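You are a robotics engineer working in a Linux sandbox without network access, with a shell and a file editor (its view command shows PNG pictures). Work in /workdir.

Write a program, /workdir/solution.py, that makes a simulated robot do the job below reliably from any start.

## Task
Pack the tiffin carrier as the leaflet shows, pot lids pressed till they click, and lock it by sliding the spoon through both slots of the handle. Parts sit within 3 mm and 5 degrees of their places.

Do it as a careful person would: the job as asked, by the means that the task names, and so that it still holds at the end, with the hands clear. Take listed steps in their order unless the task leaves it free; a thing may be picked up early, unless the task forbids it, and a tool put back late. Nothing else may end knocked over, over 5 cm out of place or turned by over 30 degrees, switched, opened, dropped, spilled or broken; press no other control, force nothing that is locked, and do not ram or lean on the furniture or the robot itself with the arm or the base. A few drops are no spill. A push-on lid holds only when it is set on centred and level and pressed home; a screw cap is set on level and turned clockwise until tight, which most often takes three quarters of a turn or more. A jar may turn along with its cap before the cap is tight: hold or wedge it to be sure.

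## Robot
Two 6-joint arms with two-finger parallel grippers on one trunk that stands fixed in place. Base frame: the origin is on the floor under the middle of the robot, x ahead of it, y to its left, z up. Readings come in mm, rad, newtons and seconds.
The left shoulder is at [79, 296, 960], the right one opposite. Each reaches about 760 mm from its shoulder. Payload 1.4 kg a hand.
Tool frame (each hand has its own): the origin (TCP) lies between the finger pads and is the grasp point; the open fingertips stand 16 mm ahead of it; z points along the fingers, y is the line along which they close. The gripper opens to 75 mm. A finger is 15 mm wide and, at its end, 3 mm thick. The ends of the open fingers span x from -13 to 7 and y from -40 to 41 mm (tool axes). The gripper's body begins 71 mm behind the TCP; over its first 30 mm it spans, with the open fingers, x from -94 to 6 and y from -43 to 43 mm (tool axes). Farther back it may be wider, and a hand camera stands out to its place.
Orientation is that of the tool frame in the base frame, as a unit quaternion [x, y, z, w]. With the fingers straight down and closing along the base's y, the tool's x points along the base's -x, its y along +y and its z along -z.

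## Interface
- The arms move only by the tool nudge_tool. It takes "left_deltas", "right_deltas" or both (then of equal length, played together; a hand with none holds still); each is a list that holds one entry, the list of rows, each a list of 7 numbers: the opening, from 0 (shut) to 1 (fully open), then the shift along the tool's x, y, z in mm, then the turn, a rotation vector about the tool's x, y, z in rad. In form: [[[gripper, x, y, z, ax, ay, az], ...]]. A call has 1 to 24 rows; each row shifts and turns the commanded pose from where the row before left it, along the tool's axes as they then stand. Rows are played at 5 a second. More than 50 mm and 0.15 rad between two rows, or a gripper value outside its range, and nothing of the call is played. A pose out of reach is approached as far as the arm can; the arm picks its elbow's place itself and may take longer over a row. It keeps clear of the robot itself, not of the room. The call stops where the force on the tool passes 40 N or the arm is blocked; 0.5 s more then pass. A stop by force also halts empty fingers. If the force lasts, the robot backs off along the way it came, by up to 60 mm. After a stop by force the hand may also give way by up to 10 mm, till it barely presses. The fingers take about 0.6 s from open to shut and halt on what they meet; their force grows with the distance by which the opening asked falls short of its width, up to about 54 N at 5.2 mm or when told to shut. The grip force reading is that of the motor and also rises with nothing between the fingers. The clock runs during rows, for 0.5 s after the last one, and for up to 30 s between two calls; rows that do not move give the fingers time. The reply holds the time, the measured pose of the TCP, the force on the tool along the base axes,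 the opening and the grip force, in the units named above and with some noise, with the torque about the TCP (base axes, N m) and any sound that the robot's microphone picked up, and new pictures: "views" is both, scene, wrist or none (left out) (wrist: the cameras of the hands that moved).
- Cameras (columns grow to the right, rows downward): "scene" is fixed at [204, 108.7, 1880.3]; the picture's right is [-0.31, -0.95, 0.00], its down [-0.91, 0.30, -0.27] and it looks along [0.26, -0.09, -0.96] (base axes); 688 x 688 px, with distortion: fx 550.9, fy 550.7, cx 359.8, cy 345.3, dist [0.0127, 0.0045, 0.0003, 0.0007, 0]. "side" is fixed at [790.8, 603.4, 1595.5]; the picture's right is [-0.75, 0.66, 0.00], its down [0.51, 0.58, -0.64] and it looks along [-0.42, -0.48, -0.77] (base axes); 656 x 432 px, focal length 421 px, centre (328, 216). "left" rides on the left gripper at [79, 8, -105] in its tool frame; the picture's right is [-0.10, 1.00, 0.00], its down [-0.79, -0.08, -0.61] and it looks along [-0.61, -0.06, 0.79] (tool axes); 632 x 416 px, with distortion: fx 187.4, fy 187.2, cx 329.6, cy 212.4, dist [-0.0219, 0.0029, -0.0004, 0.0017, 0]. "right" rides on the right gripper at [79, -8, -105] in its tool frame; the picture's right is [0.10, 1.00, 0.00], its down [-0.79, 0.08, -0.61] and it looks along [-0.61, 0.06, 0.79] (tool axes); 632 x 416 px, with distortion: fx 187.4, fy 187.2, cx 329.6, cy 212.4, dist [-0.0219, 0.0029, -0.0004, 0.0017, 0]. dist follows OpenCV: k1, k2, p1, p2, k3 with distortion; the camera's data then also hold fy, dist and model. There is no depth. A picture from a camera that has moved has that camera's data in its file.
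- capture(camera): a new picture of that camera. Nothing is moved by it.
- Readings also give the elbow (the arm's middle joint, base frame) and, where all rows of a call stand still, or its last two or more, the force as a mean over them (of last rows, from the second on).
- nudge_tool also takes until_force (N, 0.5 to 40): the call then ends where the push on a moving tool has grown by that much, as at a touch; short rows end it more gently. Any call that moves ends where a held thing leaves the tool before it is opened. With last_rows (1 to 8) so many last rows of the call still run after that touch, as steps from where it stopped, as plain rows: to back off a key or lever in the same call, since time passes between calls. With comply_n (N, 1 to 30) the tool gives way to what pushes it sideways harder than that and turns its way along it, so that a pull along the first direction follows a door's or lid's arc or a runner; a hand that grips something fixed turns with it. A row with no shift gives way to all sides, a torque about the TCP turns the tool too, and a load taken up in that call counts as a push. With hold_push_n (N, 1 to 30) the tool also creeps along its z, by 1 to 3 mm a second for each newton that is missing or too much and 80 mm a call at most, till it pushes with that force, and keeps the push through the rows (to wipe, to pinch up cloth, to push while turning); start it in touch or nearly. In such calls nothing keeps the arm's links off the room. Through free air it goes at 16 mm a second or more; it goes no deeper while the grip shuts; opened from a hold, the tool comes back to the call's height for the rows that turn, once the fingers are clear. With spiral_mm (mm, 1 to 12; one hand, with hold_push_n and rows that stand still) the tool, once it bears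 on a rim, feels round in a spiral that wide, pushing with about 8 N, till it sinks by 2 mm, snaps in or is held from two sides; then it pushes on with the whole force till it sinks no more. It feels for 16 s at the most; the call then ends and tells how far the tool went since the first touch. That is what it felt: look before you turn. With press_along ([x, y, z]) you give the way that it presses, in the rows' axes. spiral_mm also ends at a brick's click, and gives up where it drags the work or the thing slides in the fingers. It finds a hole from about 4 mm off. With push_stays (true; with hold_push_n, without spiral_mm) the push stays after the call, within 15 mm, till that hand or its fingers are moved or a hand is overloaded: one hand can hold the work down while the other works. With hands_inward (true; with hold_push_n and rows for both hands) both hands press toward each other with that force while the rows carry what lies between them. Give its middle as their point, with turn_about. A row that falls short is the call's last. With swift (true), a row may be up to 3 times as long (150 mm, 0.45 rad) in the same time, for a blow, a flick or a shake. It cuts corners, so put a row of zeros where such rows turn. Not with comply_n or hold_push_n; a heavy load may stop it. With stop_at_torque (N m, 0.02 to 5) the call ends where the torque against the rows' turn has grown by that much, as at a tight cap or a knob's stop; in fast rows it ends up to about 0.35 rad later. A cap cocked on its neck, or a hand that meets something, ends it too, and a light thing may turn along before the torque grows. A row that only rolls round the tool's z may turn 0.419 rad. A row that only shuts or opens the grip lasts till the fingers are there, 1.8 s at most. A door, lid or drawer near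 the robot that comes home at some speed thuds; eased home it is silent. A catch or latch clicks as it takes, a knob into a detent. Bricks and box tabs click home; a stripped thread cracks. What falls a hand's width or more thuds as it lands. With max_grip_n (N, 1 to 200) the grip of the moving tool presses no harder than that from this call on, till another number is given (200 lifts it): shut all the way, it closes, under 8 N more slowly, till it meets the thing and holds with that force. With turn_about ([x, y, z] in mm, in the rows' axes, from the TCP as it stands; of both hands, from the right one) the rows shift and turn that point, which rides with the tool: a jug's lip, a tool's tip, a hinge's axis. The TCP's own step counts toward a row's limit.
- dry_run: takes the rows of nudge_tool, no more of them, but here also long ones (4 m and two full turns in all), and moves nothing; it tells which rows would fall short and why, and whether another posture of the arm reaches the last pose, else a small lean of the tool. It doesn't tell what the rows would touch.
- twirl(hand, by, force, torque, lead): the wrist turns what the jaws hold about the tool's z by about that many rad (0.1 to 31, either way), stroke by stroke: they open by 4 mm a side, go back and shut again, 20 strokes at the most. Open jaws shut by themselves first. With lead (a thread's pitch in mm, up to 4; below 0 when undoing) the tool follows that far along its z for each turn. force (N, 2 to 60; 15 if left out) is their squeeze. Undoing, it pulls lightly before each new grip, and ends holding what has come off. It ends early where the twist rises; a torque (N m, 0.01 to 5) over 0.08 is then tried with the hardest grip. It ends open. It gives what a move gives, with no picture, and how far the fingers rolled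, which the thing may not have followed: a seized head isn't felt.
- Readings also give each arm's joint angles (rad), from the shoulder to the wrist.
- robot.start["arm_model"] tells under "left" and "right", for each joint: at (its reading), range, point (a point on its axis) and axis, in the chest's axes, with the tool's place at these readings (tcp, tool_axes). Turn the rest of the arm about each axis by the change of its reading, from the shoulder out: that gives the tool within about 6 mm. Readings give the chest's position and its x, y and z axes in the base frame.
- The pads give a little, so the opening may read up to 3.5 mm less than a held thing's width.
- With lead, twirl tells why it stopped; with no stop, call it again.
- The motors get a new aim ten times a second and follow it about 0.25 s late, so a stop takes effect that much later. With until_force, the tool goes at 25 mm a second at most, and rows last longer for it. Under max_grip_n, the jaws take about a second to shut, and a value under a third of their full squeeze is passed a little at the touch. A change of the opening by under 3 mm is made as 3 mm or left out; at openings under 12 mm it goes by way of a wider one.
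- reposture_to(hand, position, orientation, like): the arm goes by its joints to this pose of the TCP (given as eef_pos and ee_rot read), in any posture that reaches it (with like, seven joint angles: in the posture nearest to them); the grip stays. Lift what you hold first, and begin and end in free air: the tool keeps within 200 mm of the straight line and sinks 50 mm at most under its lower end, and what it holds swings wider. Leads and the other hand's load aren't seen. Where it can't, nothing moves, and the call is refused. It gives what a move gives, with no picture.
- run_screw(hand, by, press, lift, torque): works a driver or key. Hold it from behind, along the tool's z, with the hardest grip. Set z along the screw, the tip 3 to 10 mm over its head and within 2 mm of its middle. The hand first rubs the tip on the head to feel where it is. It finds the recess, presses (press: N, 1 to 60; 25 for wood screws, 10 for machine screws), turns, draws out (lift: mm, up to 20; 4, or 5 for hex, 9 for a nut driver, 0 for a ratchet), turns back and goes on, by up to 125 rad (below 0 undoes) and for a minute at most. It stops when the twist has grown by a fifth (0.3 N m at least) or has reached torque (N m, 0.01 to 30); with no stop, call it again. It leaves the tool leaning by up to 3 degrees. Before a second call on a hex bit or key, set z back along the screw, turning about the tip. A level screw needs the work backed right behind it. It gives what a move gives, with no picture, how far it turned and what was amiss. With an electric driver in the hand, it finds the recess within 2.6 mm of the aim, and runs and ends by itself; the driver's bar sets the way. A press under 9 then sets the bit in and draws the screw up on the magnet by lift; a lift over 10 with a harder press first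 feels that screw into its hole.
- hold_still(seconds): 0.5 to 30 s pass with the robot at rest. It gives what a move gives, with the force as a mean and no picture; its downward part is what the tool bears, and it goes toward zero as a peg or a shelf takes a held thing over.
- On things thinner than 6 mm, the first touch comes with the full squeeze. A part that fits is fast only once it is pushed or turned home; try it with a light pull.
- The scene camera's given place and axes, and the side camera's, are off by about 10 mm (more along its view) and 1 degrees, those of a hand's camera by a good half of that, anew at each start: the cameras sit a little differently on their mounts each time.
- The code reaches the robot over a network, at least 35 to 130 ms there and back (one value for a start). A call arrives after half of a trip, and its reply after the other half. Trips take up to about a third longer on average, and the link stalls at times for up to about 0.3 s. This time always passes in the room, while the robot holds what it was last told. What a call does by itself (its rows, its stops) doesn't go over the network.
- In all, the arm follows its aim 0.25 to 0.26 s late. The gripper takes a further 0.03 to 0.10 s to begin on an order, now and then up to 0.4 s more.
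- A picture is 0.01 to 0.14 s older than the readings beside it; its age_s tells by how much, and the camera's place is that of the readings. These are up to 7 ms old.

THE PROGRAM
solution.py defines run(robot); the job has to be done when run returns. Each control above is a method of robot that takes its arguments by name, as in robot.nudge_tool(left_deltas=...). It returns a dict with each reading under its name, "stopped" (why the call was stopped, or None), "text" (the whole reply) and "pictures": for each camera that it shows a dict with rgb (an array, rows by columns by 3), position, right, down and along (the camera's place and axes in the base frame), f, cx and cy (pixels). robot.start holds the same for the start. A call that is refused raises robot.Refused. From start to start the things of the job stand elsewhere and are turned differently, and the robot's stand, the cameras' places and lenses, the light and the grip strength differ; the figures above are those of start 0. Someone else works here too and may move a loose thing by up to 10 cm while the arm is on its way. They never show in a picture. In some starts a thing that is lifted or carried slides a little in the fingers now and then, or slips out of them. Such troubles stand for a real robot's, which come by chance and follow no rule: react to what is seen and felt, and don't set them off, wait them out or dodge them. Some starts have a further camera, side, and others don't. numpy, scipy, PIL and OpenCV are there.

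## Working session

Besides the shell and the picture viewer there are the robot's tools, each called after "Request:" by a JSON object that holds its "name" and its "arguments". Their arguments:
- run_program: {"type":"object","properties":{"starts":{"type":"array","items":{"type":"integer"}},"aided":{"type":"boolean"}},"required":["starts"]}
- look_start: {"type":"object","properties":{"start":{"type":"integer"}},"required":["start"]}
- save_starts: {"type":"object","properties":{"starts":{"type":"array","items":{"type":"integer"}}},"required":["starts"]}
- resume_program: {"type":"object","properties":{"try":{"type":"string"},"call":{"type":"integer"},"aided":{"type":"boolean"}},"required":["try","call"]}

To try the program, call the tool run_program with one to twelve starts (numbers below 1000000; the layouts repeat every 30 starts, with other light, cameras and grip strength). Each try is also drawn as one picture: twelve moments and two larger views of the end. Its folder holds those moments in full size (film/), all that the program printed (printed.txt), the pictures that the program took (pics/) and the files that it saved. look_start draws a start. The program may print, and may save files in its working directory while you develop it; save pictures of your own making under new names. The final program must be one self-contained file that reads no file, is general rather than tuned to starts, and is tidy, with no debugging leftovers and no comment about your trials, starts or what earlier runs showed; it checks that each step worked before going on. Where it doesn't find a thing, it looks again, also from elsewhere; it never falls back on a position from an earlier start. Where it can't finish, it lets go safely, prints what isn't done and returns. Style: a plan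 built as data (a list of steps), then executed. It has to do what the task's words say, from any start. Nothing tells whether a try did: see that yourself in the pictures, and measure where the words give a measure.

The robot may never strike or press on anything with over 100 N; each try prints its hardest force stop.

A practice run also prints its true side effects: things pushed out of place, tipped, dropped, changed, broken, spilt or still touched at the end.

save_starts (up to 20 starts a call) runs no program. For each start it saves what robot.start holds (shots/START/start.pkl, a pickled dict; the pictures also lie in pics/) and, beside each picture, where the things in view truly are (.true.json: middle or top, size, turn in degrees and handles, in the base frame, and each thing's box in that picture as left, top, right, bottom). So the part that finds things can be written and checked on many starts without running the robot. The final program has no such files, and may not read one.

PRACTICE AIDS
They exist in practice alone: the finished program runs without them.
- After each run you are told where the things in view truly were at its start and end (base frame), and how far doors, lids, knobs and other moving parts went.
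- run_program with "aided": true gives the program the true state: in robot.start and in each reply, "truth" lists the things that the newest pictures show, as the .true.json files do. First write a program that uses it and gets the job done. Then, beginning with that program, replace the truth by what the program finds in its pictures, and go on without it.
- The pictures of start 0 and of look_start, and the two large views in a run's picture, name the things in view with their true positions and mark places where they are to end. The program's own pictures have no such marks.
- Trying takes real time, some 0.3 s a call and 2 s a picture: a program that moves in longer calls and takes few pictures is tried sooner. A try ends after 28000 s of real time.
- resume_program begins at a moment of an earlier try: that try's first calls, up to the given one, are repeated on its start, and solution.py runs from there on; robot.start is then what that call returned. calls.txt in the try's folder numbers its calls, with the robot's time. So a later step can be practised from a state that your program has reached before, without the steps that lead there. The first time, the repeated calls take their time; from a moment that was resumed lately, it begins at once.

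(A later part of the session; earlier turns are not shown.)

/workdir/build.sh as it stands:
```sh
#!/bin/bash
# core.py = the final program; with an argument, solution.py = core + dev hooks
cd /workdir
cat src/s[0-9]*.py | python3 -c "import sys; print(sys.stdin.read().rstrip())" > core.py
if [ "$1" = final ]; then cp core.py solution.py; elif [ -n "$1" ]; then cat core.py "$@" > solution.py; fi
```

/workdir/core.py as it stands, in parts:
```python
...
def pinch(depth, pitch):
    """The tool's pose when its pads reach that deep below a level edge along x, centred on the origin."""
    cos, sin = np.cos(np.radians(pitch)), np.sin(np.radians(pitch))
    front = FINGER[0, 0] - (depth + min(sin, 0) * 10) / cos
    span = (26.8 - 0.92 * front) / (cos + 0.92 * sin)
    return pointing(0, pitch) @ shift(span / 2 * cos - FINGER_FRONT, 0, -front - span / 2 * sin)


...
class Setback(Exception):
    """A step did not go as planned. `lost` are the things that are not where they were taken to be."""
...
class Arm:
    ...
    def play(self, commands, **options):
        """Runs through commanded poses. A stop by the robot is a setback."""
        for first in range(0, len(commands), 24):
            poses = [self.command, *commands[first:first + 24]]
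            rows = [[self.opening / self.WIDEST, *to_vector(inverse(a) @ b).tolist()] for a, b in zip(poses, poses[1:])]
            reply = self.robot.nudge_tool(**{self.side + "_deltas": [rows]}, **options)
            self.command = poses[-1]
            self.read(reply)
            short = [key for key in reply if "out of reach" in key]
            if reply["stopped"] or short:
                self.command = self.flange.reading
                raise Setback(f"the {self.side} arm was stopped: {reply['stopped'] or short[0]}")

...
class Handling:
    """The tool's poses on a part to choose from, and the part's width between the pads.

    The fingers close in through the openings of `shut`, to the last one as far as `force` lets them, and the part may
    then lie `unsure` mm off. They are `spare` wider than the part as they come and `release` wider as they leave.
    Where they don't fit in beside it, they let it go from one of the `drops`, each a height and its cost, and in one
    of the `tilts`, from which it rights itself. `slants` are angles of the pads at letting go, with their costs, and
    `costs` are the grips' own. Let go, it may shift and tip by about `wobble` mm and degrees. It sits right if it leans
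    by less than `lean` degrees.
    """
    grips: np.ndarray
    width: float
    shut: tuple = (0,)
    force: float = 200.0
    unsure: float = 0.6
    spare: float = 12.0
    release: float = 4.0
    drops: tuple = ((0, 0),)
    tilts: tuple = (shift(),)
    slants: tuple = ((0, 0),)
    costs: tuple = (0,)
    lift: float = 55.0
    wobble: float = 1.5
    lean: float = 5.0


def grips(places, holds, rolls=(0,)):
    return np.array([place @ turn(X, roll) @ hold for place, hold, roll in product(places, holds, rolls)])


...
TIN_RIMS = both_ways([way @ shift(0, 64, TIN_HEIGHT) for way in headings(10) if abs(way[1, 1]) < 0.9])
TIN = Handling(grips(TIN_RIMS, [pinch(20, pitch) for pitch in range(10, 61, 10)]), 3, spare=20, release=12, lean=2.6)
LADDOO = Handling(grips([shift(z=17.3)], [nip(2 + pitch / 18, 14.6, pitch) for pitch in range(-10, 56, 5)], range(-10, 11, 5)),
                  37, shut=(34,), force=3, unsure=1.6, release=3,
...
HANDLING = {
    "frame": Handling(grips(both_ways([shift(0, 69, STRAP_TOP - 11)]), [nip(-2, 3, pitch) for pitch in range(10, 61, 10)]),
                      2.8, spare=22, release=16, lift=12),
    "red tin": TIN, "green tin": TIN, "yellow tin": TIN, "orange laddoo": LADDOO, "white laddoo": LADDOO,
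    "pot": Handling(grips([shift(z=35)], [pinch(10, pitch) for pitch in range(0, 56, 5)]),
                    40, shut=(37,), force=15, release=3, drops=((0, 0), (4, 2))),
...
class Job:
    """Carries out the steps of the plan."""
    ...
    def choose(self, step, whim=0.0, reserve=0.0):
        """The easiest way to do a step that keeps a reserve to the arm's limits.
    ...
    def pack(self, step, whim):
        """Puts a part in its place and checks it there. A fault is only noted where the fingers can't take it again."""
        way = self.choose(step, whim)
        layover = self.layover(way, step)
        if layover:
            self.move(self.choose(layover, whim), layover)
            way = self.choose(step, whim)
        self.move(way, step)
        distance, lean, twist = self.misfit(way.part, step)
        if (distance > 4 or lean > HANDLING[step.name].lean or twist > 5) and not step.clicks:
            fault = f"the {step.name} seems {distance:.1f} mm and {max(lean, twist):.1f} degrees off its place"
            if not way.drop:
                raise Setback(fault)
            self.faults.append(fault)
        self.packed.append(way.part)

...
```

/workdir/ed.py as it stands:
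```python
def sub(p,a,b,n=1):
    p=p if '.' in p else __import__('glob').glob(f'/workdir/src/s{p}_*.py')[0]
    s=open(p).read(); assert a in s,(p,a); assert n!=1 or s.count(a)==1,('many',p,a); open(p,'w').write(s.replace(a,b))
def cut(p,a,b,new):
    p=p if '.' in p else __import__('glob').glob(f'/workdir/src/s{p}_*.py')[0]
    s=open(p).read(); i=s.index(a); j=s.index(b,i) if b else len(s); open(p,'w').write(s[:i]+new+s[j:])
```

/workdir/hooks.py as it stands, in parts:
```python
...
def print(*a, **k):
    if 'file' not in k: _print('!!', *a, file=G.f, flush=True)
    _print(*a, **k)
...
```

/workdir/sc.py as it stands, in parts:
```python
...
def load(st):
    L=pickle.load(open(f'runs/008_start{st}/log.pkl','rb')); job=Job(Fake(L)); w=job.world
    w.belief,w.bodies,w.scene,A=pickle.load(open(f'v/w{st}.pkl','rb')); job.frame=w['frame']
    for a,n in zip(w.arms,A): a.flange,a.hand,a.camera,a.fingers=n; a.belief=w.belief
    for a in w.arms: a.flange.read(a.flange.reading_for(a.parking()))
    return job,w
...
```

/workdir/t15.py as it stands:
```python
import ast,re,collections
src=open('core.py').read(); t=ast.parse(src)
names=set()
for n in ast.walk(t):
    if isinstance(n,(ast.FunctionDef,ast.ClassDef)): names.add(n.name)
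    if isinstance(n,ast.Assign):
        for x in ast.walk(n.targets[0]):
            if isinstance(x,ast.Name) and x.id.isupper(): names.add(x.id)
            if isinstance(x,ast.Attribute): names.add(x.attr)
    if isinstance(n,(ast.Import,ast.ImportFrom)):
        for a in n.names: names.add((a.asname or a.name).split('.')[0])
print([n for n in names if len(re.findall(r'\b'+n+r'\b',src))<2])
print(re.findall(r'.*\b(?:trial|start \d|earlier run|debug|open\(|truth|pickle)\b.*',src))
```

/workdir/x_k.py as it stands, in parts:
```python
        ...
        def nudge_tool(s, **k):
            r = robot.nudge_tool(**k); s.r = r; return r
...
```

View /workdir/v/m0.png

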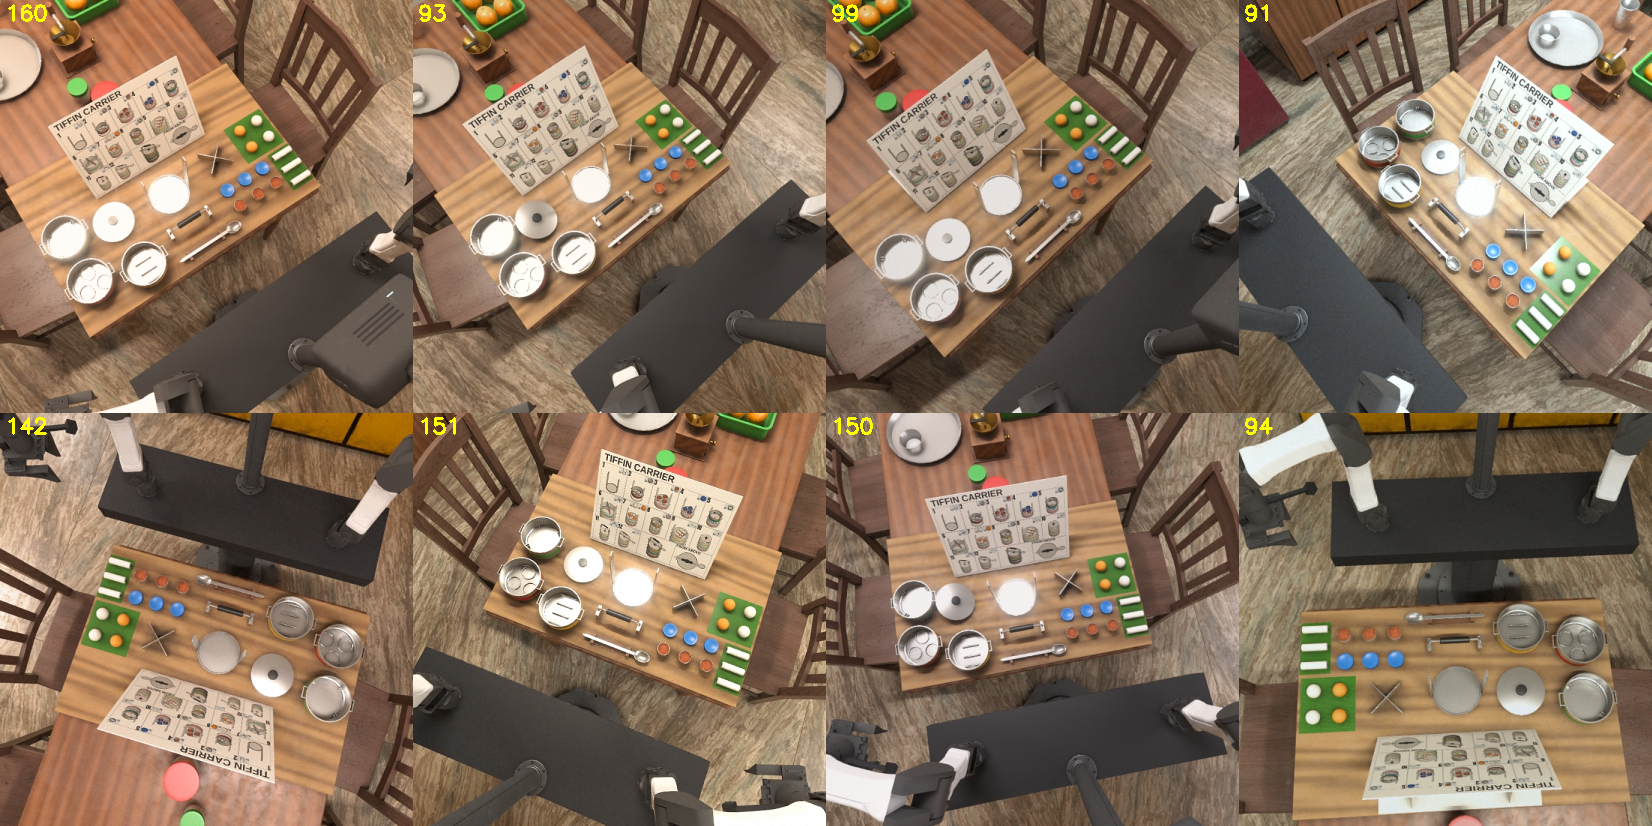

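```bash
cd /workdir && for f in runs/03[0-9]_*/log.txt runs/04[0-2]_*/log.txt; do grep -B1 "^!! .*seems" $f | grep MISFIT | sed "s|^|$(echo $f | cut -d/ -f2) |"; done | cut -c1-130 | tail -32; echo; cat runs/04[0-2]_*/log.txt runs/039_*/log.txt | grep "MISFIT" | grep "tin\|lid\|handle\|spoon\|divider" | grep -v "pot lid" | python3 -c "
import sys,re,collections,numpy as np
D=collections.defaultdict(list)
for l in sys.stdin:
    n=l.split('MISFIT')[1].split('[')[0].strip(); a=[list(map(float,x.split())) for x in re.findall(r'\[(.*?)\]',l)]; D[n].append((np.hypot(*a[1][:2]) if n!='carrier lid' else a[0][0],a[1][2],a[0][1],a[0][2]))
np.set_printoptions(precision=1,suppress=True,linewidth=200)
for n,v in D.items(): v=np.array(v); print(n,len(v),'side',np.sort(v[:,0])[-5:],'z',np.sort(v[:,1])[[0,-3,-2,-1]],'lean',np.sort(v[:,2])[-3:],'twist',np.sort(v[:,3])[-3:])"
```

```text
042_start213   MISFIT red tin [4.6 0.6 1.1] [4.3 -0.4 2.1 0.1 -0.6 1.1]
042_start213   MISFIT red tin [4.0 0.5 0.3] [3.5 -0.2 2.8 0.3 -0.4 0.3]
042_start224   MISFIT red tin [4.5 0.6 1.7] [4.4 -0.7 1.1 0.1 -0.6 1.7]

red tin 17 side [3.1 3.3 3.5 4.3 4.5] z [-0.   2.1  2.5  2.8] lean [0.6 0.6 0.7] twist [0.9 1.1 1.7]
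green tin 14 side [1.1 1.3 1.7 1.7 1.7] z [0.7 2.4 2.6 4.3] lean [1.3 1.3 1.3] twist [0.7 1.  1.1]
divider 14 side [1.2 1.3 1.5 2.  2.2] z [0.  0.7 0.7 0.9] lean [0.6 0.6 0.9] twist [0.4 0.4 0.5]
yellow tin 14 side [1.3 1.3 1.6 1.7 2.1] z [0.2 2.5 3.7 3.9] lean [1.1 1.2 2.1] twist [0.9 1.5 1.7]
carrier lid 13 side [1.  1.1 1.1 1.2 1.5] z [-0.9 -0.1 -0.1 -0.1] lean [0.4 0.4 0.4] twist [0. 0. 0.]
handle 17 side [1.4 1.4 2.3 2.8 3.1] z [-0.5  1.3  1.4  2. ] lean [1.6 1.7 2.7] twist [0.6 0.9 1.7]
spoon 17 side [1.3 1.6 1.7 2.  2. ] z [-1.5 -0.   0.1  0.2] lean [0.8 0.9 1.1] twist [0.4 0.5 0.5]
```

```bash
cd /workdir && export OMP_NUM_THREADS=1 && python3 - <<'E'
from ed import *
sub('9','''It sits right if it leans
    by less than `lean` degrees.''','''It sits right if it
    seems within `leeway` mm of its place and leans by less than `lean` degrees.''')
sub('9','''    lean: float = 5.0
''','''    leeway: float = 4.0
    lean: float = 5.0
''')
sub('9','''TIN = Handling(grips(TIN_RIMS, [pinch(20, pitch) for pitch in range(10, 61, 10)]), 3, spare=20, release=12, lean=2.6)''','''TIN = Handling(grips(TIN_RIMS, [pinch(20, pitch) for pitch in range(10, 61, 10)]),
               3, spare=20, release=12, leeway=5.5, lean=2.6)''')
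sub('9','''        way = self.choose(step, whim)
        layover = self.layover(way, step)''','''        way, handling = self.choose(step, whim), HANDLING[step.name]
        layover = self.layover(way, step)''')
sub('9','(distance > 4 or lean > HANDLING[step.name].lean or twist > 5)','(distance > handling.leeway or lean > handling.lean or twist > 5)')
sub('7','''            reply = self.robot.nudge_tool(**{self.side + "_deltas": [rows]}, **options)
''','''            try:
                reply = self.robot.nudge_tool(**{self.side + "_deltas": [rows]}, **options)
            except self.robot.Refused as refusal:
                raise Setback(f"the {self.side} arm refused to move: {refusal}")
''')
E
./build.sh final && python3 t15.py; cmp core.py solution.py; head -30 solution.py; python3 -c "
import solution,pickle
class R: start=pickle.load(open('shots/0/start.pkl','rb'))
j=solution.Job(R); print(len(solution.PLAN))"; grep -n "truth\|open(" solution.py; cp -r src src_043; cp solution.py final_043.py
```

```text
['__getitem__']
[]
"""Packs the tiffin carrier as its leaflet shows and locks it with the spoon.

Every part is known by its shape. The program finds the parts in its pictures, keeps one estimate of
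where they, the hands and the cameras truly are, and works through PLAN step by step. Lengths are in mm.
"""
from collections import defaultdict
from contextlib import suppress
from dataclasses import dataclass, replace
from functools import cached_property, lru_cache, partial
from itertools import permutations, product

import cv2
import numpy as np
from scipy.sparse.csgraph import dijkstra
from scipy.spatial.transform import Rotation

# ---------------------------------------------------------------- geometry

X, Y, Z = np.eye(3)
STILL = np.eye(4)[None]


def pose(place=(0, 0, 0), axes=np.eye(3)):
    """A pose as a 4 x 4 matrix, or a stack of them for a stack of places."""
    result = np.zeros(np.shape(place)[:-1] + (4, 4))
    result[..., :3, :3], result[..., :3, 3], result[..., 3, 3] = axes, place, 1
    return result


def shift(x=0.0, y=0.0, z=0.0):
23
```

Request:
{"name": "run_program", "arguments": {"starts": [240,241,243,249,250,253,258], "aided": false}}

```text
start 240: the program ran to its end; ended at 978 s after 655 calls; force stops 0; side effects: none; picture: runs/043_start240/film.png
truly, at the start (base frame, mm): red tin middle [420.0, 445.0, 787.0], turned -90.0 degrees; chutney pot middle [370.0, -65.0, 776.0], turned 0.0 degrees; chutney pot middle [370.0, -135.0, 776.0], turned -90.0 degrees; chutney pot middle [370.0, -205.0, 776.0], turned -90.0 degrees; pitha roll middle [343.0, -290.0, 769.0], turned -90.0 degrees; cross divider middle [550.0, -90.0, 777.0], turned 0.0 degrees; orange laddoo middle [520.0, -217.0, 777.0], turned 0.0 degrees; white coconut laddoo middle [520.0, -287.0, 777.0], turned 0.0 degrees; green tin middle [580.0, 445.0, 787.0], turned -90.0 degrees; orange laddoo middle [590.0, -217.0, 777.0], turned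 0.0 degrees; pitha roll middle [395.0, -290.0, 769.0], turned -90.0 degrees; pitha roll middle [447.0, -290.0, 769.0], turned -90.0 degrees; white coconut laddoo middle [590.0, -287.0, 777.0], turned 0.0 degrees; carrier lid middle [553.0, 308.0, 791.0], turned 0.0 degrees; carrier handle middle [410.0, 100.0, 798.0], turned -90.0 degrees; locking spoon middle [325.0, 78.0, 775.0], turned -90.0 degrees
truly, at the end (base frame, mm): red tin middle [513.0, 73.0, 791.0], turned -106.0 degrees; chutney pot middle [489.0, 50.0, 784.0], turned 6.0 degrees; chutney pot middle [547.0, 64.0, 784.0], turned -53.0 degrees; chutney pot middle [506.0, 106.0, 784.0], turned -100.0 degrees; pitha roll middle [481.0, 81.0, 878.0], turned -106.0 degrees; cross divider middle [514.0, 72.0, 836.0], turned -16.0 degrees; orange laddoo middle [504.0, 39.0, 836.0], turned -12.0 degrees; white coconut laddoo middle [547.0, 63.0, 836.0], turned 13.0 degrees; green tin middle [514.0, 72.0, 842.0], turned -106.0 degrees; orange laddoo middle [522.0, 105.0, 835.0], turned 34.0 degrees; pitha roll middle [513.0, 72.0, 878.0], turned -107.0 degrees; pitha roll middle [547.0, 63.0, 878.0], turned -106.0 degrees; white coconut laddoo middle [481.0, 82.0, 835.0], turned 84.0 degrees; carrier lid middle [513.0, 73.0, 925.0], turned 38.0 degrees; carrier handle middle [512.0, 73.0, 968.0], turned 74.0 degrees; locking spoon middle [509.0, 57.0, 938.0], turned -107.0 degrees
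orange laddoo: the orange laddoo is not where it was
The carrier is packed and locked.

start 241: the program ran to its end; ended at 782 s after 576 calls; force stops 0; side effects: none; picture: runs/043_start241/film.png
truly, at the start (base frame, mm): red tin middle [470.0, 295.0, 787.0], turned -90.0 degrees; chutney pot middle [420.0, -215.0, 776.0], turned 0.0 degrees; chutney pot middle [420.0, -285.0, 776.0], turned -90.0 degrees; chutney pot middle [420.0, -355.0, 776.0], turned -90.0 degrees; pitha roll middle [393.0, -440.0, 769.0], turned -90.0 degrees; cross divider middle [600.0, -240.0, 777.0], turned 0.0 degrees; orange laddoo middle [570.0, -367.0, 777.0], turned 0.0 degrees; white coconut laddoo middle [570.0, -437.0, 777.0], turned 0.0 degrees; green tin middle [630.0, 295.0, 787.0], turned -90.0 degrees; orange laddoo middle [640.0, -367.0, 777.0], turned 0.0 degrees; pitha roll middle [445.0, -440.0, 769.0], turned -90.0 degrees; pitha roll middle [497.0, -440.0, 769.0], turned -90.0 degrees; white coconut laddoo middle [640.0, -437.0, 777.0], turned 0.0 degrees; carrier lid middle [600.0, 137.0, 771.0], turned -1.0 degrees; carrier handle middle [460.0, -50.0, 798.0], turned -90.0 degrees; locking spoon middle [375.0, -72.0, 775.0], turned -90.0 degrees
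truly, at the end (base frame, mm): red tin middle [548.0, -60.0, 791.0], turned -109.0 degrees; chutney pot middle [523.0, -83.0, 784.0], turned -25.0 degrees; chutney pot middle [580.0, -71.0, 784.0], turned -163.0 degrees; chutney pot middle [542.0, -28.0, 784.0], turned -89.0 degrees; pitha roll middle [517.0, -48.0, 878.0], turned 70.0 degrees; cross divider middle [549.0, -60.0, 836.0], turned -19.0 degrees; orange laddoo middle [560.0, -28.0, 836.0], turned 61.0 degrees; white coconut laddoo middle [581.0, -72.0, 837.0], turned -19.0 degrees; green tin middle [549.0, -60.0, 842.0], turned -110.0 degrees; orange laddoo middle [537.0, -93.0, 836.0], turned -49.0 degrees; pitha roll middle [579.0, -69.0, 879.0], turned 72.0 degrees; pitha roll middle [549.0, -60.0, 878.0], turned 70.0 degrees; white coconut laddoo middle [515.0, -49.0, 835.0], turned -9.0 degrees; carrier lid middle [548.0, -59.0, 926.0], turned -31.0 degrees; carrier handle middle [549.0, -61.0, 968.0], turned -108.0 degrees; locking spoon middle [546.0, -74.0, 938.0], turned -109.0 degrees
The carrier is packed and locked.

start 243: the program ran to its end; ended at 945 s after 722 calls; force stops 0; side effects: none; picture: runs/043_start243/film.png
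truly, at the start (base frame, mm): red tin middle [470.0, 395.0, 787.0], turned -90.0 degrees; chutney pot middle [420.0, -115.0, 776.0], turned 0.0 degrees; chutney pot middle [420.0, -185.0, 776.0], turned -90.0 degrees; chutney pot middle [420.0, -255.0, 776.0], turned -90.0 degrees; pitha roll middle [393.0, -340.0, 769.0], turned -90.0 degrees; cross divider middle [600.0, -140.0, 777.0], turned 0.0 degrees; orange laddoo middle [570.0, -267.0, 777.0], turned 0.0 degrees; white coconut laddoo middle [570.0, -337.0, 777.0], turned 0.0 degrees; green tin middle [630.0, 398.0, 787.0], turned -90.0 degrees; orange laddoo middle [640.0, -267.0, 777.0], turned 0.0 degrees; pitha roll middle [445.0, -340.0, 769.0], turned -90.0 degrees; pitha roll middle [497.0, -340.0, 769.0], turned -90.0 degrees; white coconut laddoo middle [640.0, -337.0, 777.0], turned 0.0 degrees; carrier lid middle [593.0, 262.0, 791.0], turned -11.0 degrees; carrier handle middle [460.0, 50.0, 798.0], turned -90.0 degrees; locking spoon middle [375.0, 28.0, 775.0], turned -90.0 degrees
truly, at the end (base frame, mm): red tin middle [556.0, 29.0, 791.0], turned -104.0 degrees; chutney pot middle [533.0, 4.0, 784.0], turned -19.0 degrees; chutney pot middle [547.0, 60.0, 784.0], turned -131.0 degrees; chutney pot middle [588.0, 21.0, 784.0], turned -153.0 degrees; pitha roll middle [524.0, 40.0, 878.0], turned 76.0 degrees; cross divider middle [558.0, 28.0, 836.0], turned -15.0 degrees; orange laddoo middle [564.0, 62.0, 836.0], turned 66.0 degrees; white coconut laddoo middle [590.0, 20.0, 836.0], turned 25.0 degrees; green tin middle [557.0, 29.0, 842.0], turned -105.0 degrees; orange laddoo middle [548.0, -4.0, 835.0], turned 6.0 degrees; pitha roll middle [559.0, 30.0, 878.0], turned 75.0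 degrees; pitha roll middle [591.0, 21.0, 878.0], turned 76.0 degrees; white coconut laddoo middle [522.0, 37.0, 835.0], turned 7.0 degrees; carrier lid middle [556.0, 29.0, 925.0], turned -40.0 degrees; carrier handle middle [557.0, 28.0, 968.0], turned -104.0 degrees; locking spoon middle [551.0, 12.0, 938.0], turned -104.0 degrees
pot lid: the fingers missed the pot lid
carrier lid: the fingers missed the carrier lid
The carrier is packed and locked.

start 249: the program ran to its end; ended at 847 s after 630 calls; force stops 0; side effects: none; picture: runs/043_start249/film.png
truly, at the start (base frame, mm): red tin middle [470.0, 345.0, 787.0], turned -90.0 degrees; chutney pot middle [420.0, -165.0, 776.0], turned 0.0 degrees; chutney pot middle [420.0, -235.0, 776.0], turned -90.0 degrees; chutney pot middle [420.0, -305.0, 776.0], turned -90.0 degrees; pitha roll middle [393.0, -390.0, 769.0], turned -90.0 degrees; cross divider middle [600.0, -190.0, 777.0], turned 0.0 degrees; orange laddoo middle [570.0, -317.0, 777.0], turned 0.0 degrees; white coconut laddoo middle [570.0, -387.0, 777.0], turned 0.0 degrees; green tin middle [630.0, 346.0, 787.0], turned -90.0 degrees; orange laddoo middle [640.0, -317.0, 777.0], turned 0.0 degrees; pitha roll middle [445.0, -390.0, 769.0], turned -90.0 degrees; pitha roll middle [497.0, -390.0, 769.0], turned -90.0 degrees; white coconut laddoo middle [640.0, -387.0, 777.0], turned 0.0 degrees; carrier lid middle [586.0, 210.0, 771.0], turned -4.0 degrees; carrier handle middle [460.0, 0.0, 798.0], turned -90.0 degrees; locking spoon middle [375.0, -22.0, 775.0], turned -90.0 degrees
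truly, at the end (base frame, mm): red tin middle [549.0, -13.0, 791.0], turned -101.0 degrees; chutney pot middle [528.0, -39.0, 784.0], turned -21.0 degrees; chutney pot middle [583.0, -19.0, 784.0], turned -172.0 degrees; chutney pot middle [539.0, 19.0, 784.0], turned -92.0 degrees; cross divider middle [551.0, -13.0, 836.0], turned -11.0 degrees; orange laddoo middle [556.0, 20.0, 836.0], turned 67.0 degrees; white coconut laddoo middle [585.0, -20.0, 837.0], turned 27.0 degrees; green tin middle [551.0, -13.0, 842.0], turned -101.0 degrees; orange laddoo middle [542.0, -45.0, 836.0], turned -24.0 degrees; pitha roll middle [551.0, -13.0, 878.0], turned 79.0 degrees; pitha roll middle [583.0, -19.0, 879.0], turned 81.0 degrees; white coconut laddoo middle [516.0, -6.0, 835.0], turned -2.0 degrees; carrier lid middle [551.0, -13.0, 926.0], turned -56.0 degrees; carrier handle middle [550.0, -14.0, 968.0], turned -101.0 degrees; locking spoon middle [548.0, -30.0, 938.0], turned -101.0 degrees; yellow tin middle [551.0, -13.0, 892.0], turned -100.0 degrees
The carrier is packed and locked.

start 250: the program ran to its end; ended at 830 s after 603 calls; force stops 0; side effects: none; picture: runs/043_start250/film.png
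truly, at the start (base frame, mm): red tin middle [470.0, 395.0, 787.0], turned -90.0 degrees; chutney pot middle [420.0, -115.0, 776.0], turned 0.0 degrees; chutney pot middle [420.0, -185.0, 776.0], turned -90.0 degrees; chutney pot middle [420.0, -255.0, 776.0], turned -90.0 degrees; pitha roll middle [393.0, -340.0, 769.0], turned -90.0 degrees; cross divider middle [600.0, -140.0, 777.0], turned 0.0 degrees; orange laddoo middle [570.0, -267.0, 777.0], turned 0.0 degrees; white coconut laddoo middle [570.0, -337.0, 777.0], turned 0.0 degrees; green tin middle [630.0, 395.0, 787.0], turned -90.0 degrees; orange laddoo middle [640.0, -267.0, 777.0], turned 0.0 degrees; pitha roll middle [445.0, -340.0, 769.0], turned -90.0 degrees; pitha roll middle [497.0, -340.0, 769.0], turned -90.0 degrees; white coconut laddoo middle [640.0, -337.0, 777.0], turned 0.0 degrees; carrier lid middle [603.0, 246.0, 771.0], turned -3.0 degrees; carrier handle middle [460.0, 50.0, 798.0], turned -90.0 degrees; locking spoon middle [375.0, 28.0, 775.0], turned -90.0 degrees
truly, at the end (base frame, mm): red tin middle [555.0, 27.0, 791.0], turned -102.0 degrees; chutney pot middle [533.0, 3.0, 784.0], turned -33.0 degrees; chutney pot middle [589.0, 20.0, 784.0], turned -54.0 degrees; chutney pot middle [545.0, 59.0, 784.0], turned -97.0 degrees; cross divider middle [558.0, 28.0, 836.0], turned -13.0 degrees; orange laddoo middle [564.0, 62.0, 836.0], turned 68.0 degrees; white coconut laddoo middle [591.0, 20.0, 836.0], turned 16.0 degrees; green tin middle [556.0, 28.0, 842.0], turned -103.0 degrees; orange laddoo middle [548.0, -7.0, 835.0], turned 2.0 degrees; white coconut laddoo middle [522.0, 36.0, 835.0], turned -13.0 degrees; carrier lid middle [555.0, 27.0, 925.0], turned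 -21.0 degrees; carrier handle middle [554.0, 28.0, 968.0], turned -103.0 degrees; locking spoon middle [552.0, 12.0, 938.0], turned -103.0 degrees; yellow tin middle [555.0, 28.0, 892.0], turned -102.0 degrees; blue pot lid middle [533.0, 3.0, 799.0], turned -42.0 degrees; blue pot lid middle [545.0, 59.0, 799.0], turned -107.0 degrees
The carrier is packed and locked.

start 253: the program ran to its end; ended at 1028 s after 714 calls; force stops 0; side effects: none; picture: runs/043_start253/film.png
truly, at the start (base frame, mm): red tin middle [470.0, 245.0, 787.0], turned -90.0 degrees; chutney pot middle [420.0, -265.0, 776.0], turned 0.0 degrees; chutney pot middle [420.0, -335.0, 776.0], turned -90.0 degrees; chutney pot middle [420.0, -405.0, 776.0], turned -90.0 degrees; pitha roll middle [393.0, -490.0, 769.0], turned -90.0 degrees; cross divider middle [600.0, -290.0, 777.0], turned 0.0 degrees; orange laddoo middle [570.0, -417.0, 777.0], turned 0.0 degrees; white coconut laddoo middle [570.0, -487.0, 777.0], turned 0.0 degrees; green tin middle [630.0, 248.0, 787.0], turned -90.0 degrees; orange laddoo middle [640.0, -417.0, 777.0], turned 0.0 degrees; pitha roll middle [445.0, -490.0, 769.0], turned -90.0 degrees; pitha roll middle [497.0, -490.0, 769.0], turned -90.0 degrees; white coconut laddoo middle [640.0, -487.0, 777.0], turned 0.0 degrees; carrier lid middle [599.0, 111.0, 791.0], turned 0.0 degrees; carrier handle middle [460.0, -100.0, 798.0], turned -90.0 degrees; locking spoon middle [375.0, -122.0, 775.0], turned -90.0 degrees
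truly, at the end (base frame, mm): red tin middle [540.0, -86.0, 791.0], turned -107.0 degrees; chutney pot middle [533.0, -54.0, 784.0], turned 88.0 degrees; chutney pot middle [515.0, -110.0, 784.0], turned -20.0 degrees; chutney pot middle [572.0, -97.0, 784.0], turned -152.0 degrees; pitha roll middle [508.0, -77.0, 878.0], turned 74.0 degrees; cross divider middle [541.0, -84.0, 836.0], turned -17.0 degrees; orange laddoo middle [550.0, -53.0, 837.0], turned 52.0 degrees; white coconut laddoo middle [572.0, -95.0, 836.0], turned 78.0 degrees; green tin middle [540.0, -85.0, 842.0], turned -107.0 degrees; orange laddoo middle [530.0, -119.0, 835.0], turned -47.0 degrees; pitha roll middle [542.0, -85.0, 878.0], turned 74.0 degrees; pitha roll middle [574.0, -96.0, 878.0], turned 72.0 degrees; white coconut laddoo middle [507.0, -75.0, 836.0], turned 3.0 degrees; carrier lid middle [540.0, -87.0, 926.0], turned -67.0 degrees; carrier handle middle [482.0, 257.0, 777.0], turned -89.0 degrees; locking spoon middle [375.0, -122.0, 775.0], turned -90.0 degrees
red tin: the red tin is not where it was
green tin: the green tin does not go in
white laddoo: the right arm was stopped: stopped in row 4 (right hand): the held thing left the tool; the commanded pose is now the measured one
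handle: the handle is not where it was
handle: the right arm was stopped: stopped in row 1 (right hand): the held thing left the tool; the commanded pose is now the measured one
handle: the handle is not where it was
handle: the handle is not where it was
handle: the handle is not where it was
Not done: handle, spoon

start 258: the program ran to its end; ended at 804 s after 550 calls; force stops 0; side effects: none; picture: runs/043_start258/film.png
truly, at the start (base frame, mm): red tin middle [370.0, 295.0, 787.0], turned -90.0 degrees; chutney pot middle [320.0, -215.0, 776.0], turned 0.0 degrees; chutney pot middle [320.0, -285.0, 776.0], turned -90.0 degrees; chutney pot middle [320.0, -355.0, 776.0], turned -90.0 degrees; pitha roll middle [293.0, -440.0, 769.0], turned -90.0 degrees; cross divider middle [500.0, -240.0, 777.0], turned 0.0 degrees; orange laddoo middle [470.0, -367.0, 777.0], turned 0.0 degrees; white coconut laddoo middle [470.0, -437.0, 777.0], turned 0.0 degrees; green tin middle [531.0, 298.0, 787.0], turned -90.0 degrees; orange laddoo middle [540.0, -367.0, 777.0], turned 0.0 degrees; pitha roll middle [345.0, -440.0, 769.0], turned -90.0 degrees; pitha roll middle [397.0, -440.0, 769.0], turned -90.0 degrees; white coconut laddoo middle [540.0, -437.0, 777.0], turned 0.0 degrees; carrier lid middle [504.0, 161.0, 791.0], turned -4.0 degrees; carrier handle middle [360.0, -50.0, 798.0], turned -90.0 degrees; locking spoon middle [275.0, -72.0, 775.0], turned -90.0 degrees
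truly, at the end (base frame, mm): red tin middle [487.0, -50.0, 791.0], turned -90.0 degrees; chutney pot middle [470.0, -79.0, 784.0], turned 0.0 degrees; chutney pot middle [521.0, -50.0, 784.0], turned -165.0 degrees; chutney pot middle [470.0, -20.0, 784.0], turned -89.0 degrees; pitha roll middle [453.0, -50.0, 878.0], turned 90.0 degrees; cross divider middle [486.0, -52.0, 836.0], turned 1.0 degrees; orange laddoo middle [486.0, -18.0, 835.0], turned 80.0 degrees; white coconut laddoo middle [521.0, -50.0, 836.0], turned 41.0 degrees; green tin middle [486.0, -51.0, 842.0], turned -89.0 degrees; orange laddoo middle [486.0, -86.0, 837.0], turned -160.0 degrees; pitha roll middle [486.0, -51.0, 878.0], turned 90.0 degrees; pitha roll middle [519.0, -49.0, 879.0], turned 90.0 degrees; white coconut laddoo middle [451.0, -51.0, 836.0], turned 31.0 degrees; carrier lid middle [486.0, -49.0, 926.0], turned 22.0 degrees; carrier handle middle [485.0, -50.0, 968.0], turned -90.0 degrees; locking spoon middle [486.0, -68.0, 938.0], turned -90.0 degrees
The carrier is packed and locked.
```

```bash
cd /workdir && python3 judge.py <<'E'
240|513 73 -106|514 72 -106|489 50 547 64 506 106|514 72 -16|504 39 547 63 522 105 481 82|481 81 -106 513 72 -107 547 63 -106|513 73|512 73 74|509 57 -107
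241|548 -60 -109|549 -60 -110|523 -83 580 -71 542 -28|549 -60 -19|560 -28 581 -72 537 -93 515 -49|517 -48 70 579 -69 72 549 -60 70|548 -59|549 -61 -108|546 -74 -109
243|556 29 -104|557 29 -105|533 4 547 60 588 21|558 28 -15|564 62 590 20 548 -4 522 37|524 40 76 559 30 75 591 21 76|556 29|557 28 -104|551 12 -104
249|549 -13 -101|551 -13 -101|528 -39 583 -19 539 19|551 -13 -11|556 20 585 -20 542 -45 516 -6|551 -13 79 583 -19 81 583 -19 81|551 -13|550 -14 -101|548 -30 -101
250|555 27 -102|556 28 -103|533 3 589 20 545 59|558 28 -13|564 62 591 20 548 -7 522 36|555 28 -102 555 28 -102 555 28 -102|555 27|554 28 -103|552 12 -103
258|487 -50 -90|486 -51 -89|470 -79 521 -50 470 -20|486 -52 1|486 -18 521 -50 486 -86 451 -51|453 -50 90 486 -51 90 519 -49 90|486 -49|485 -50 -90|486 -68 -90
E
ls runs/043_start253 runs/043_start253/film; ls runs/043_start253/pics | grep png | tail -32 | tr '\n' ' '; tail -75 runs/043_start253/calls.txt | cut -c1-150 | head -8
```

```text
240 green 1.4/0 pots 0.8 1.4 1.2 div 0.0/0 lad 0.7 0.9 1.8 0.7 rolls 0.9/0 0.7/-1 0.8/0 lid 1.4 handle 1.6/0 spoon 0.2/-1
241 green 1.0/-1 pots 1.0 0.2 1.5 div 0.0/1 lad 1.3 0.9 0.1 1.5 rolls 0.5/0 2.6/2 0.7/0 lid 1.4 handle 1.1/1 spoon 3.2/0
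243 green 1.0/-1 pots 0.8 1.7 1.0 div 1.4/0 lad 2.2 0.8 0.8 1.6 rolls 2.2/1 2.7/0 1.8/1 lid 1.0 handle 1.1/0 spoon 1.9/0
249 green 2.0/0 pots 1.3 0.8 1.1 div 0.0/0 lad 2.2 0.5 3.3 0.7 rolls 0.0/0 1.5/2 1.5/2 lid 0.0 handle 1.0/0 spoon 1.5/0
250 green 1.4/-1 pots 1.5 0.7 0.6 div 2.0/0 lad 0.2 0.9 0.9 0.2 rolls 0.7/1 0.7/1 0.7/1 lid 1.4 handle 1.6/0 spoon 0.4/0
258 green 1.4/1 pots 0.4 0.0 0.6 div 1.0/0 lad 2.1 0.4 0.6 0.6 rolls 1.2/-1 1.0/-1 1.1/-1 lid 2.0 handle 1.6/0 spoon 1.4/0
runs/043_start253:
calls.txt
film
film.png
pics
printed.txt
solution.py

runs/043_start253/film:
00_0s.png
01_65s.png
02_88s.png
03_123s.png
04_206s.png
05_262s.png
06_361s.png
07_450s.png
08_592s.png
09_808s.png
10_891s.png
11_1028s.png
643_right.png 646_right.png 650_right.png 654_right.png 658_right.png 663_right.png 672_right.png 678_right.png 683_right.png 686_right.png 691_right.png 700_scene.png 702_right.png 705_left.png 708_left.png 711_left.png 714_left.png 718_left.png 720_scene.png 722_right.png 725_left.png 728_left.png 731_left.png 734_left.png 738_left.png 740_scene.png 742_right.png 745_left.png 748_left.png 751_left.png 754_left.png 758_left.png 640 872.8 s nudge_tool
641 872.9 s capture
642 874.4 s nudge_tool
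643 875.5 s nudge_tool
644 876.7 s nudge_tool
645 878.3 s nudge_tool
646 878.4 s capture
647 880.2 s nudge_tool
```

View /workdir/runs/043_start253/film.png

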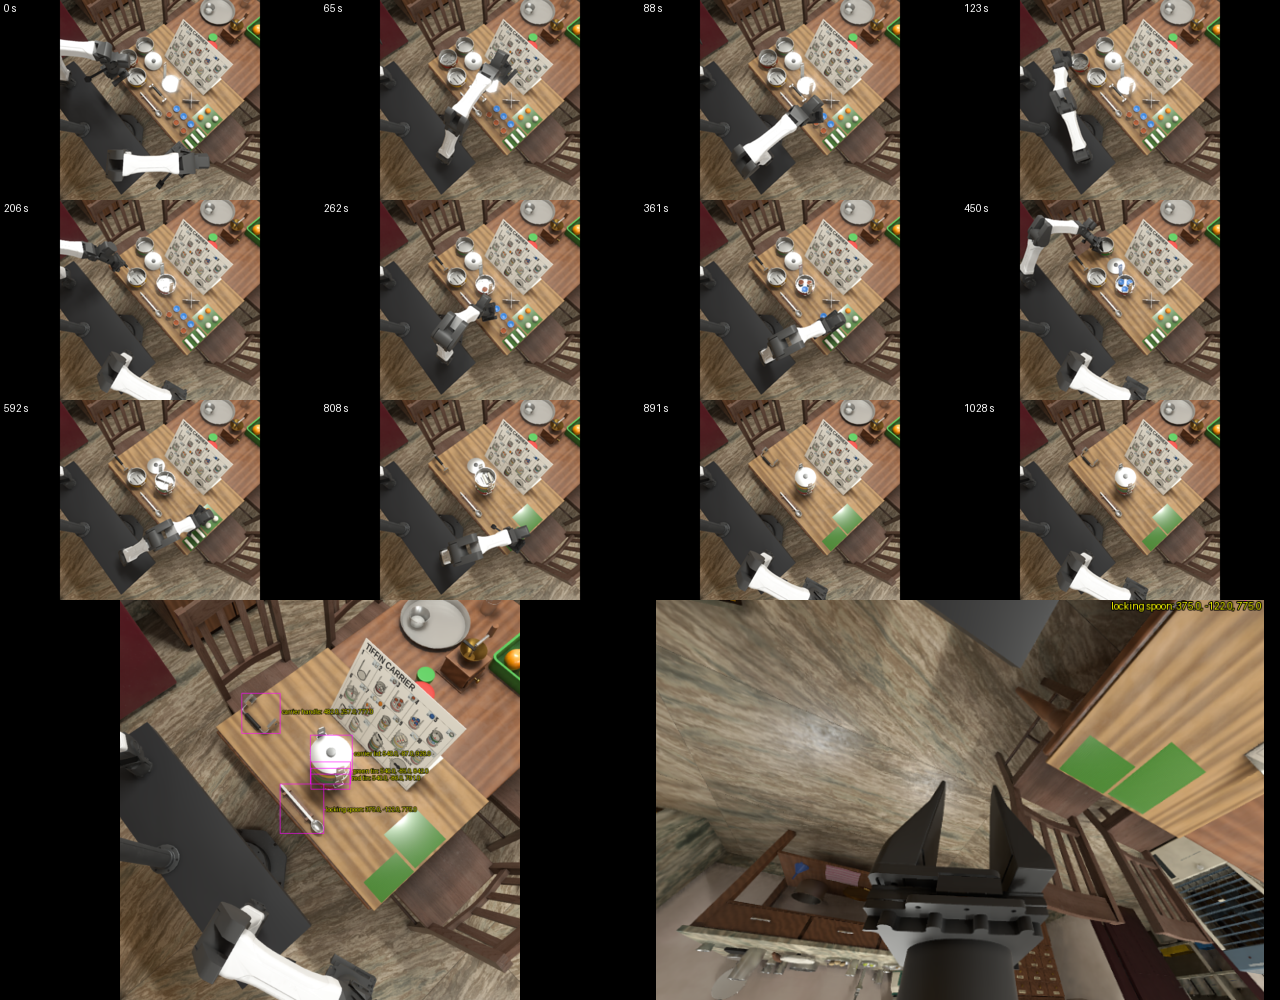

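```bash
cd /workdir && cat > mt.py <<'E'
import sys,cv2,numpy as np,glob
d=sys.argv[1]; s=float(sys.argv[2]); cols=int(sys.argv[3]); ims=[]
for n in sys.argv[4:]:
    f=glob.glob(f'runs/{d}/pics/{int(n):03d}_*.png')[0]; im=cv2.imread(f)
    im=im[::-1,::-1] if 'scene' not in f else im[100:516,28:660]
    im=cv2.resize(np.ascontiguousarray(im),None,fx=s,fy=s,interpolation=cv2.INTER_AREA); cv2.putText(im,f.split('/')[-1][:-4],(4,16),0,.55,(0,255,255),2); ims.append(im)
ims+=[0*ims[0]]*(-len(ims)%cols)
cv2.imwrite('v/m0.png',np.vstack([np.hstack(ims[k:k+cols]) for k in range(0,len(ims),cols)]))
E
python3 mt.py 043_start253 0.8 3 683 686 691 700 702 705 708 711 714 718 720 725; tail -75 runs/043_start253/calls.txt | awk '{printf "%s %s %s; ",$1,$2,substr($4,1,3)}'; for n in 686_right 691_right 702_right 705_left 708_left 718_left; do python3 -c "
import json;print('$n',json.load(open('runs/043_start253/pics/$n.json'))['position'])"; done; ls runs/043_start253/pics | grep png | tr '\n' ' ' | sed 's/.png//g;s/_right/r/g;s/_left/l/g;s/_scene/S/g'
```

```text
640 872.8 nud; 641 872.9 cap; 642 874.4 nud; 643 875.5 nud; 644 876.7 nud; 645 878.3 nud; 646 878.4 cap; 647 880.2 nud; 648 881.2 nud; 649 882.2 nud; 650 883.0 nud; 651 883.8 nud; 652 884.5 nud; 653 885.5 nud; 654 891.0 nud; 655 891.0 cap; 656 895.4 nud; 657 895.4 cap; 658 899.0 nud; 659 903.6 nud; 660 903.7 cap; 661 907.0 nud; 662 911.4 nud; 663 911.5 cap; 664 914.3 nud; 665 919.2 nud; 666 919.3 cap; 667 922.1 nud; 668 927.2 nud; 669 927.3 cap; 670 929.3 nud; 671 931.5 nud; 672 932.3 nud; 673 932.4 cap; 674 935.7 nud; 675 935.9 cap; 676 940.4 nud; 677 940.4 cap; 678 944.0 nud; 679 948.8 nud; 680 948.9 cap; 681 952.3 nud; 682 957.1 nud; 683 957.2 cap; 684 960.0 nud; 685 965.7 nud; 686 965.8 cap; 687 968.8 nud; 688 973.1 nud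; 689 973.2 cap; 690 974.9 nud; 691 978.1 nud; 692 978.9 nud; 693 979.0 cap; 694 983.5 nud; 695 983.6 cap; 696 988.1 nud; 697 988.2 cap; 698 991.7 nud; 699 996.3 nud; 700 996.3 cap; 701 999.7 nud; 702 1004.4 nud; 703 1004.5 cap; 704 1007.3 nud; 705 1012.7 nud; 706 1012.8 cap; 707 1015.6 nud; 708 1020.2 nud; 709 1020.2 cap; 710 1022.2 nud; 711 1024.2 nud; 712 1025.0 nud; 713 1025.0 cap; 714 1028.3 nud; 686_right [322.1, 137.2, 918.2]
691_right [361.8, 133.6, 930.9]
702_right [207.2, -247.2, 1107.3]
705_left [385.5, 127.4, 1067.2]
708_left [357.2, 291.7, 1076.0]
718_left [339.2, 513.3, 939.0]
000l 000r 000S 000_side 004S 007l 011r 015r 020r 022r 029r 032r 042r 052l 055S 057l 063r 065r 071r 073r 077r 080r 085r 090r 102l 104l 111l 113l 118l 121l 126l 131r 136r 139r 142r 147r 149r 156r 162r 168r 174r 179r 181r 185r 189r 195r 197r 200r 203r 209r 214r 219r 225r 227r 230r 232r 235r 246r 251r 257r 259r 262r 265r 267r 278r 283r 290r 292r 295r 297r 299r 309r 316l 321l 323l 326l 331l 334l 341l 343l 350l 354l 361l 370l 378l 394S 396l 400l 405l 407l 412l 415l 420l 425l 429r 434r 436r 440r 442r 445r 450r 459r 466r 468r 471r 474r 478r 482r 488r 490r 492r 495r 499r 504r 511S 513r 517r 522r 524r 526r 528r 532r 536r 538r 543r 545r 547r 552r 557r 560r 565r 568r 571r 574r 576r 584r 587r 593r 596r 602r 606r 611r 617r 620r 624r 629r 634r 640r 643r 646r 650r 654r 658r 663r 672r 678r 683r 686r 691r 700S 702r 705l 708l 711l 714l 718l 720S 722r 725l 728l 731l 734l 738l 740S 742r 745l 748l 751l 754l 758l 
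```

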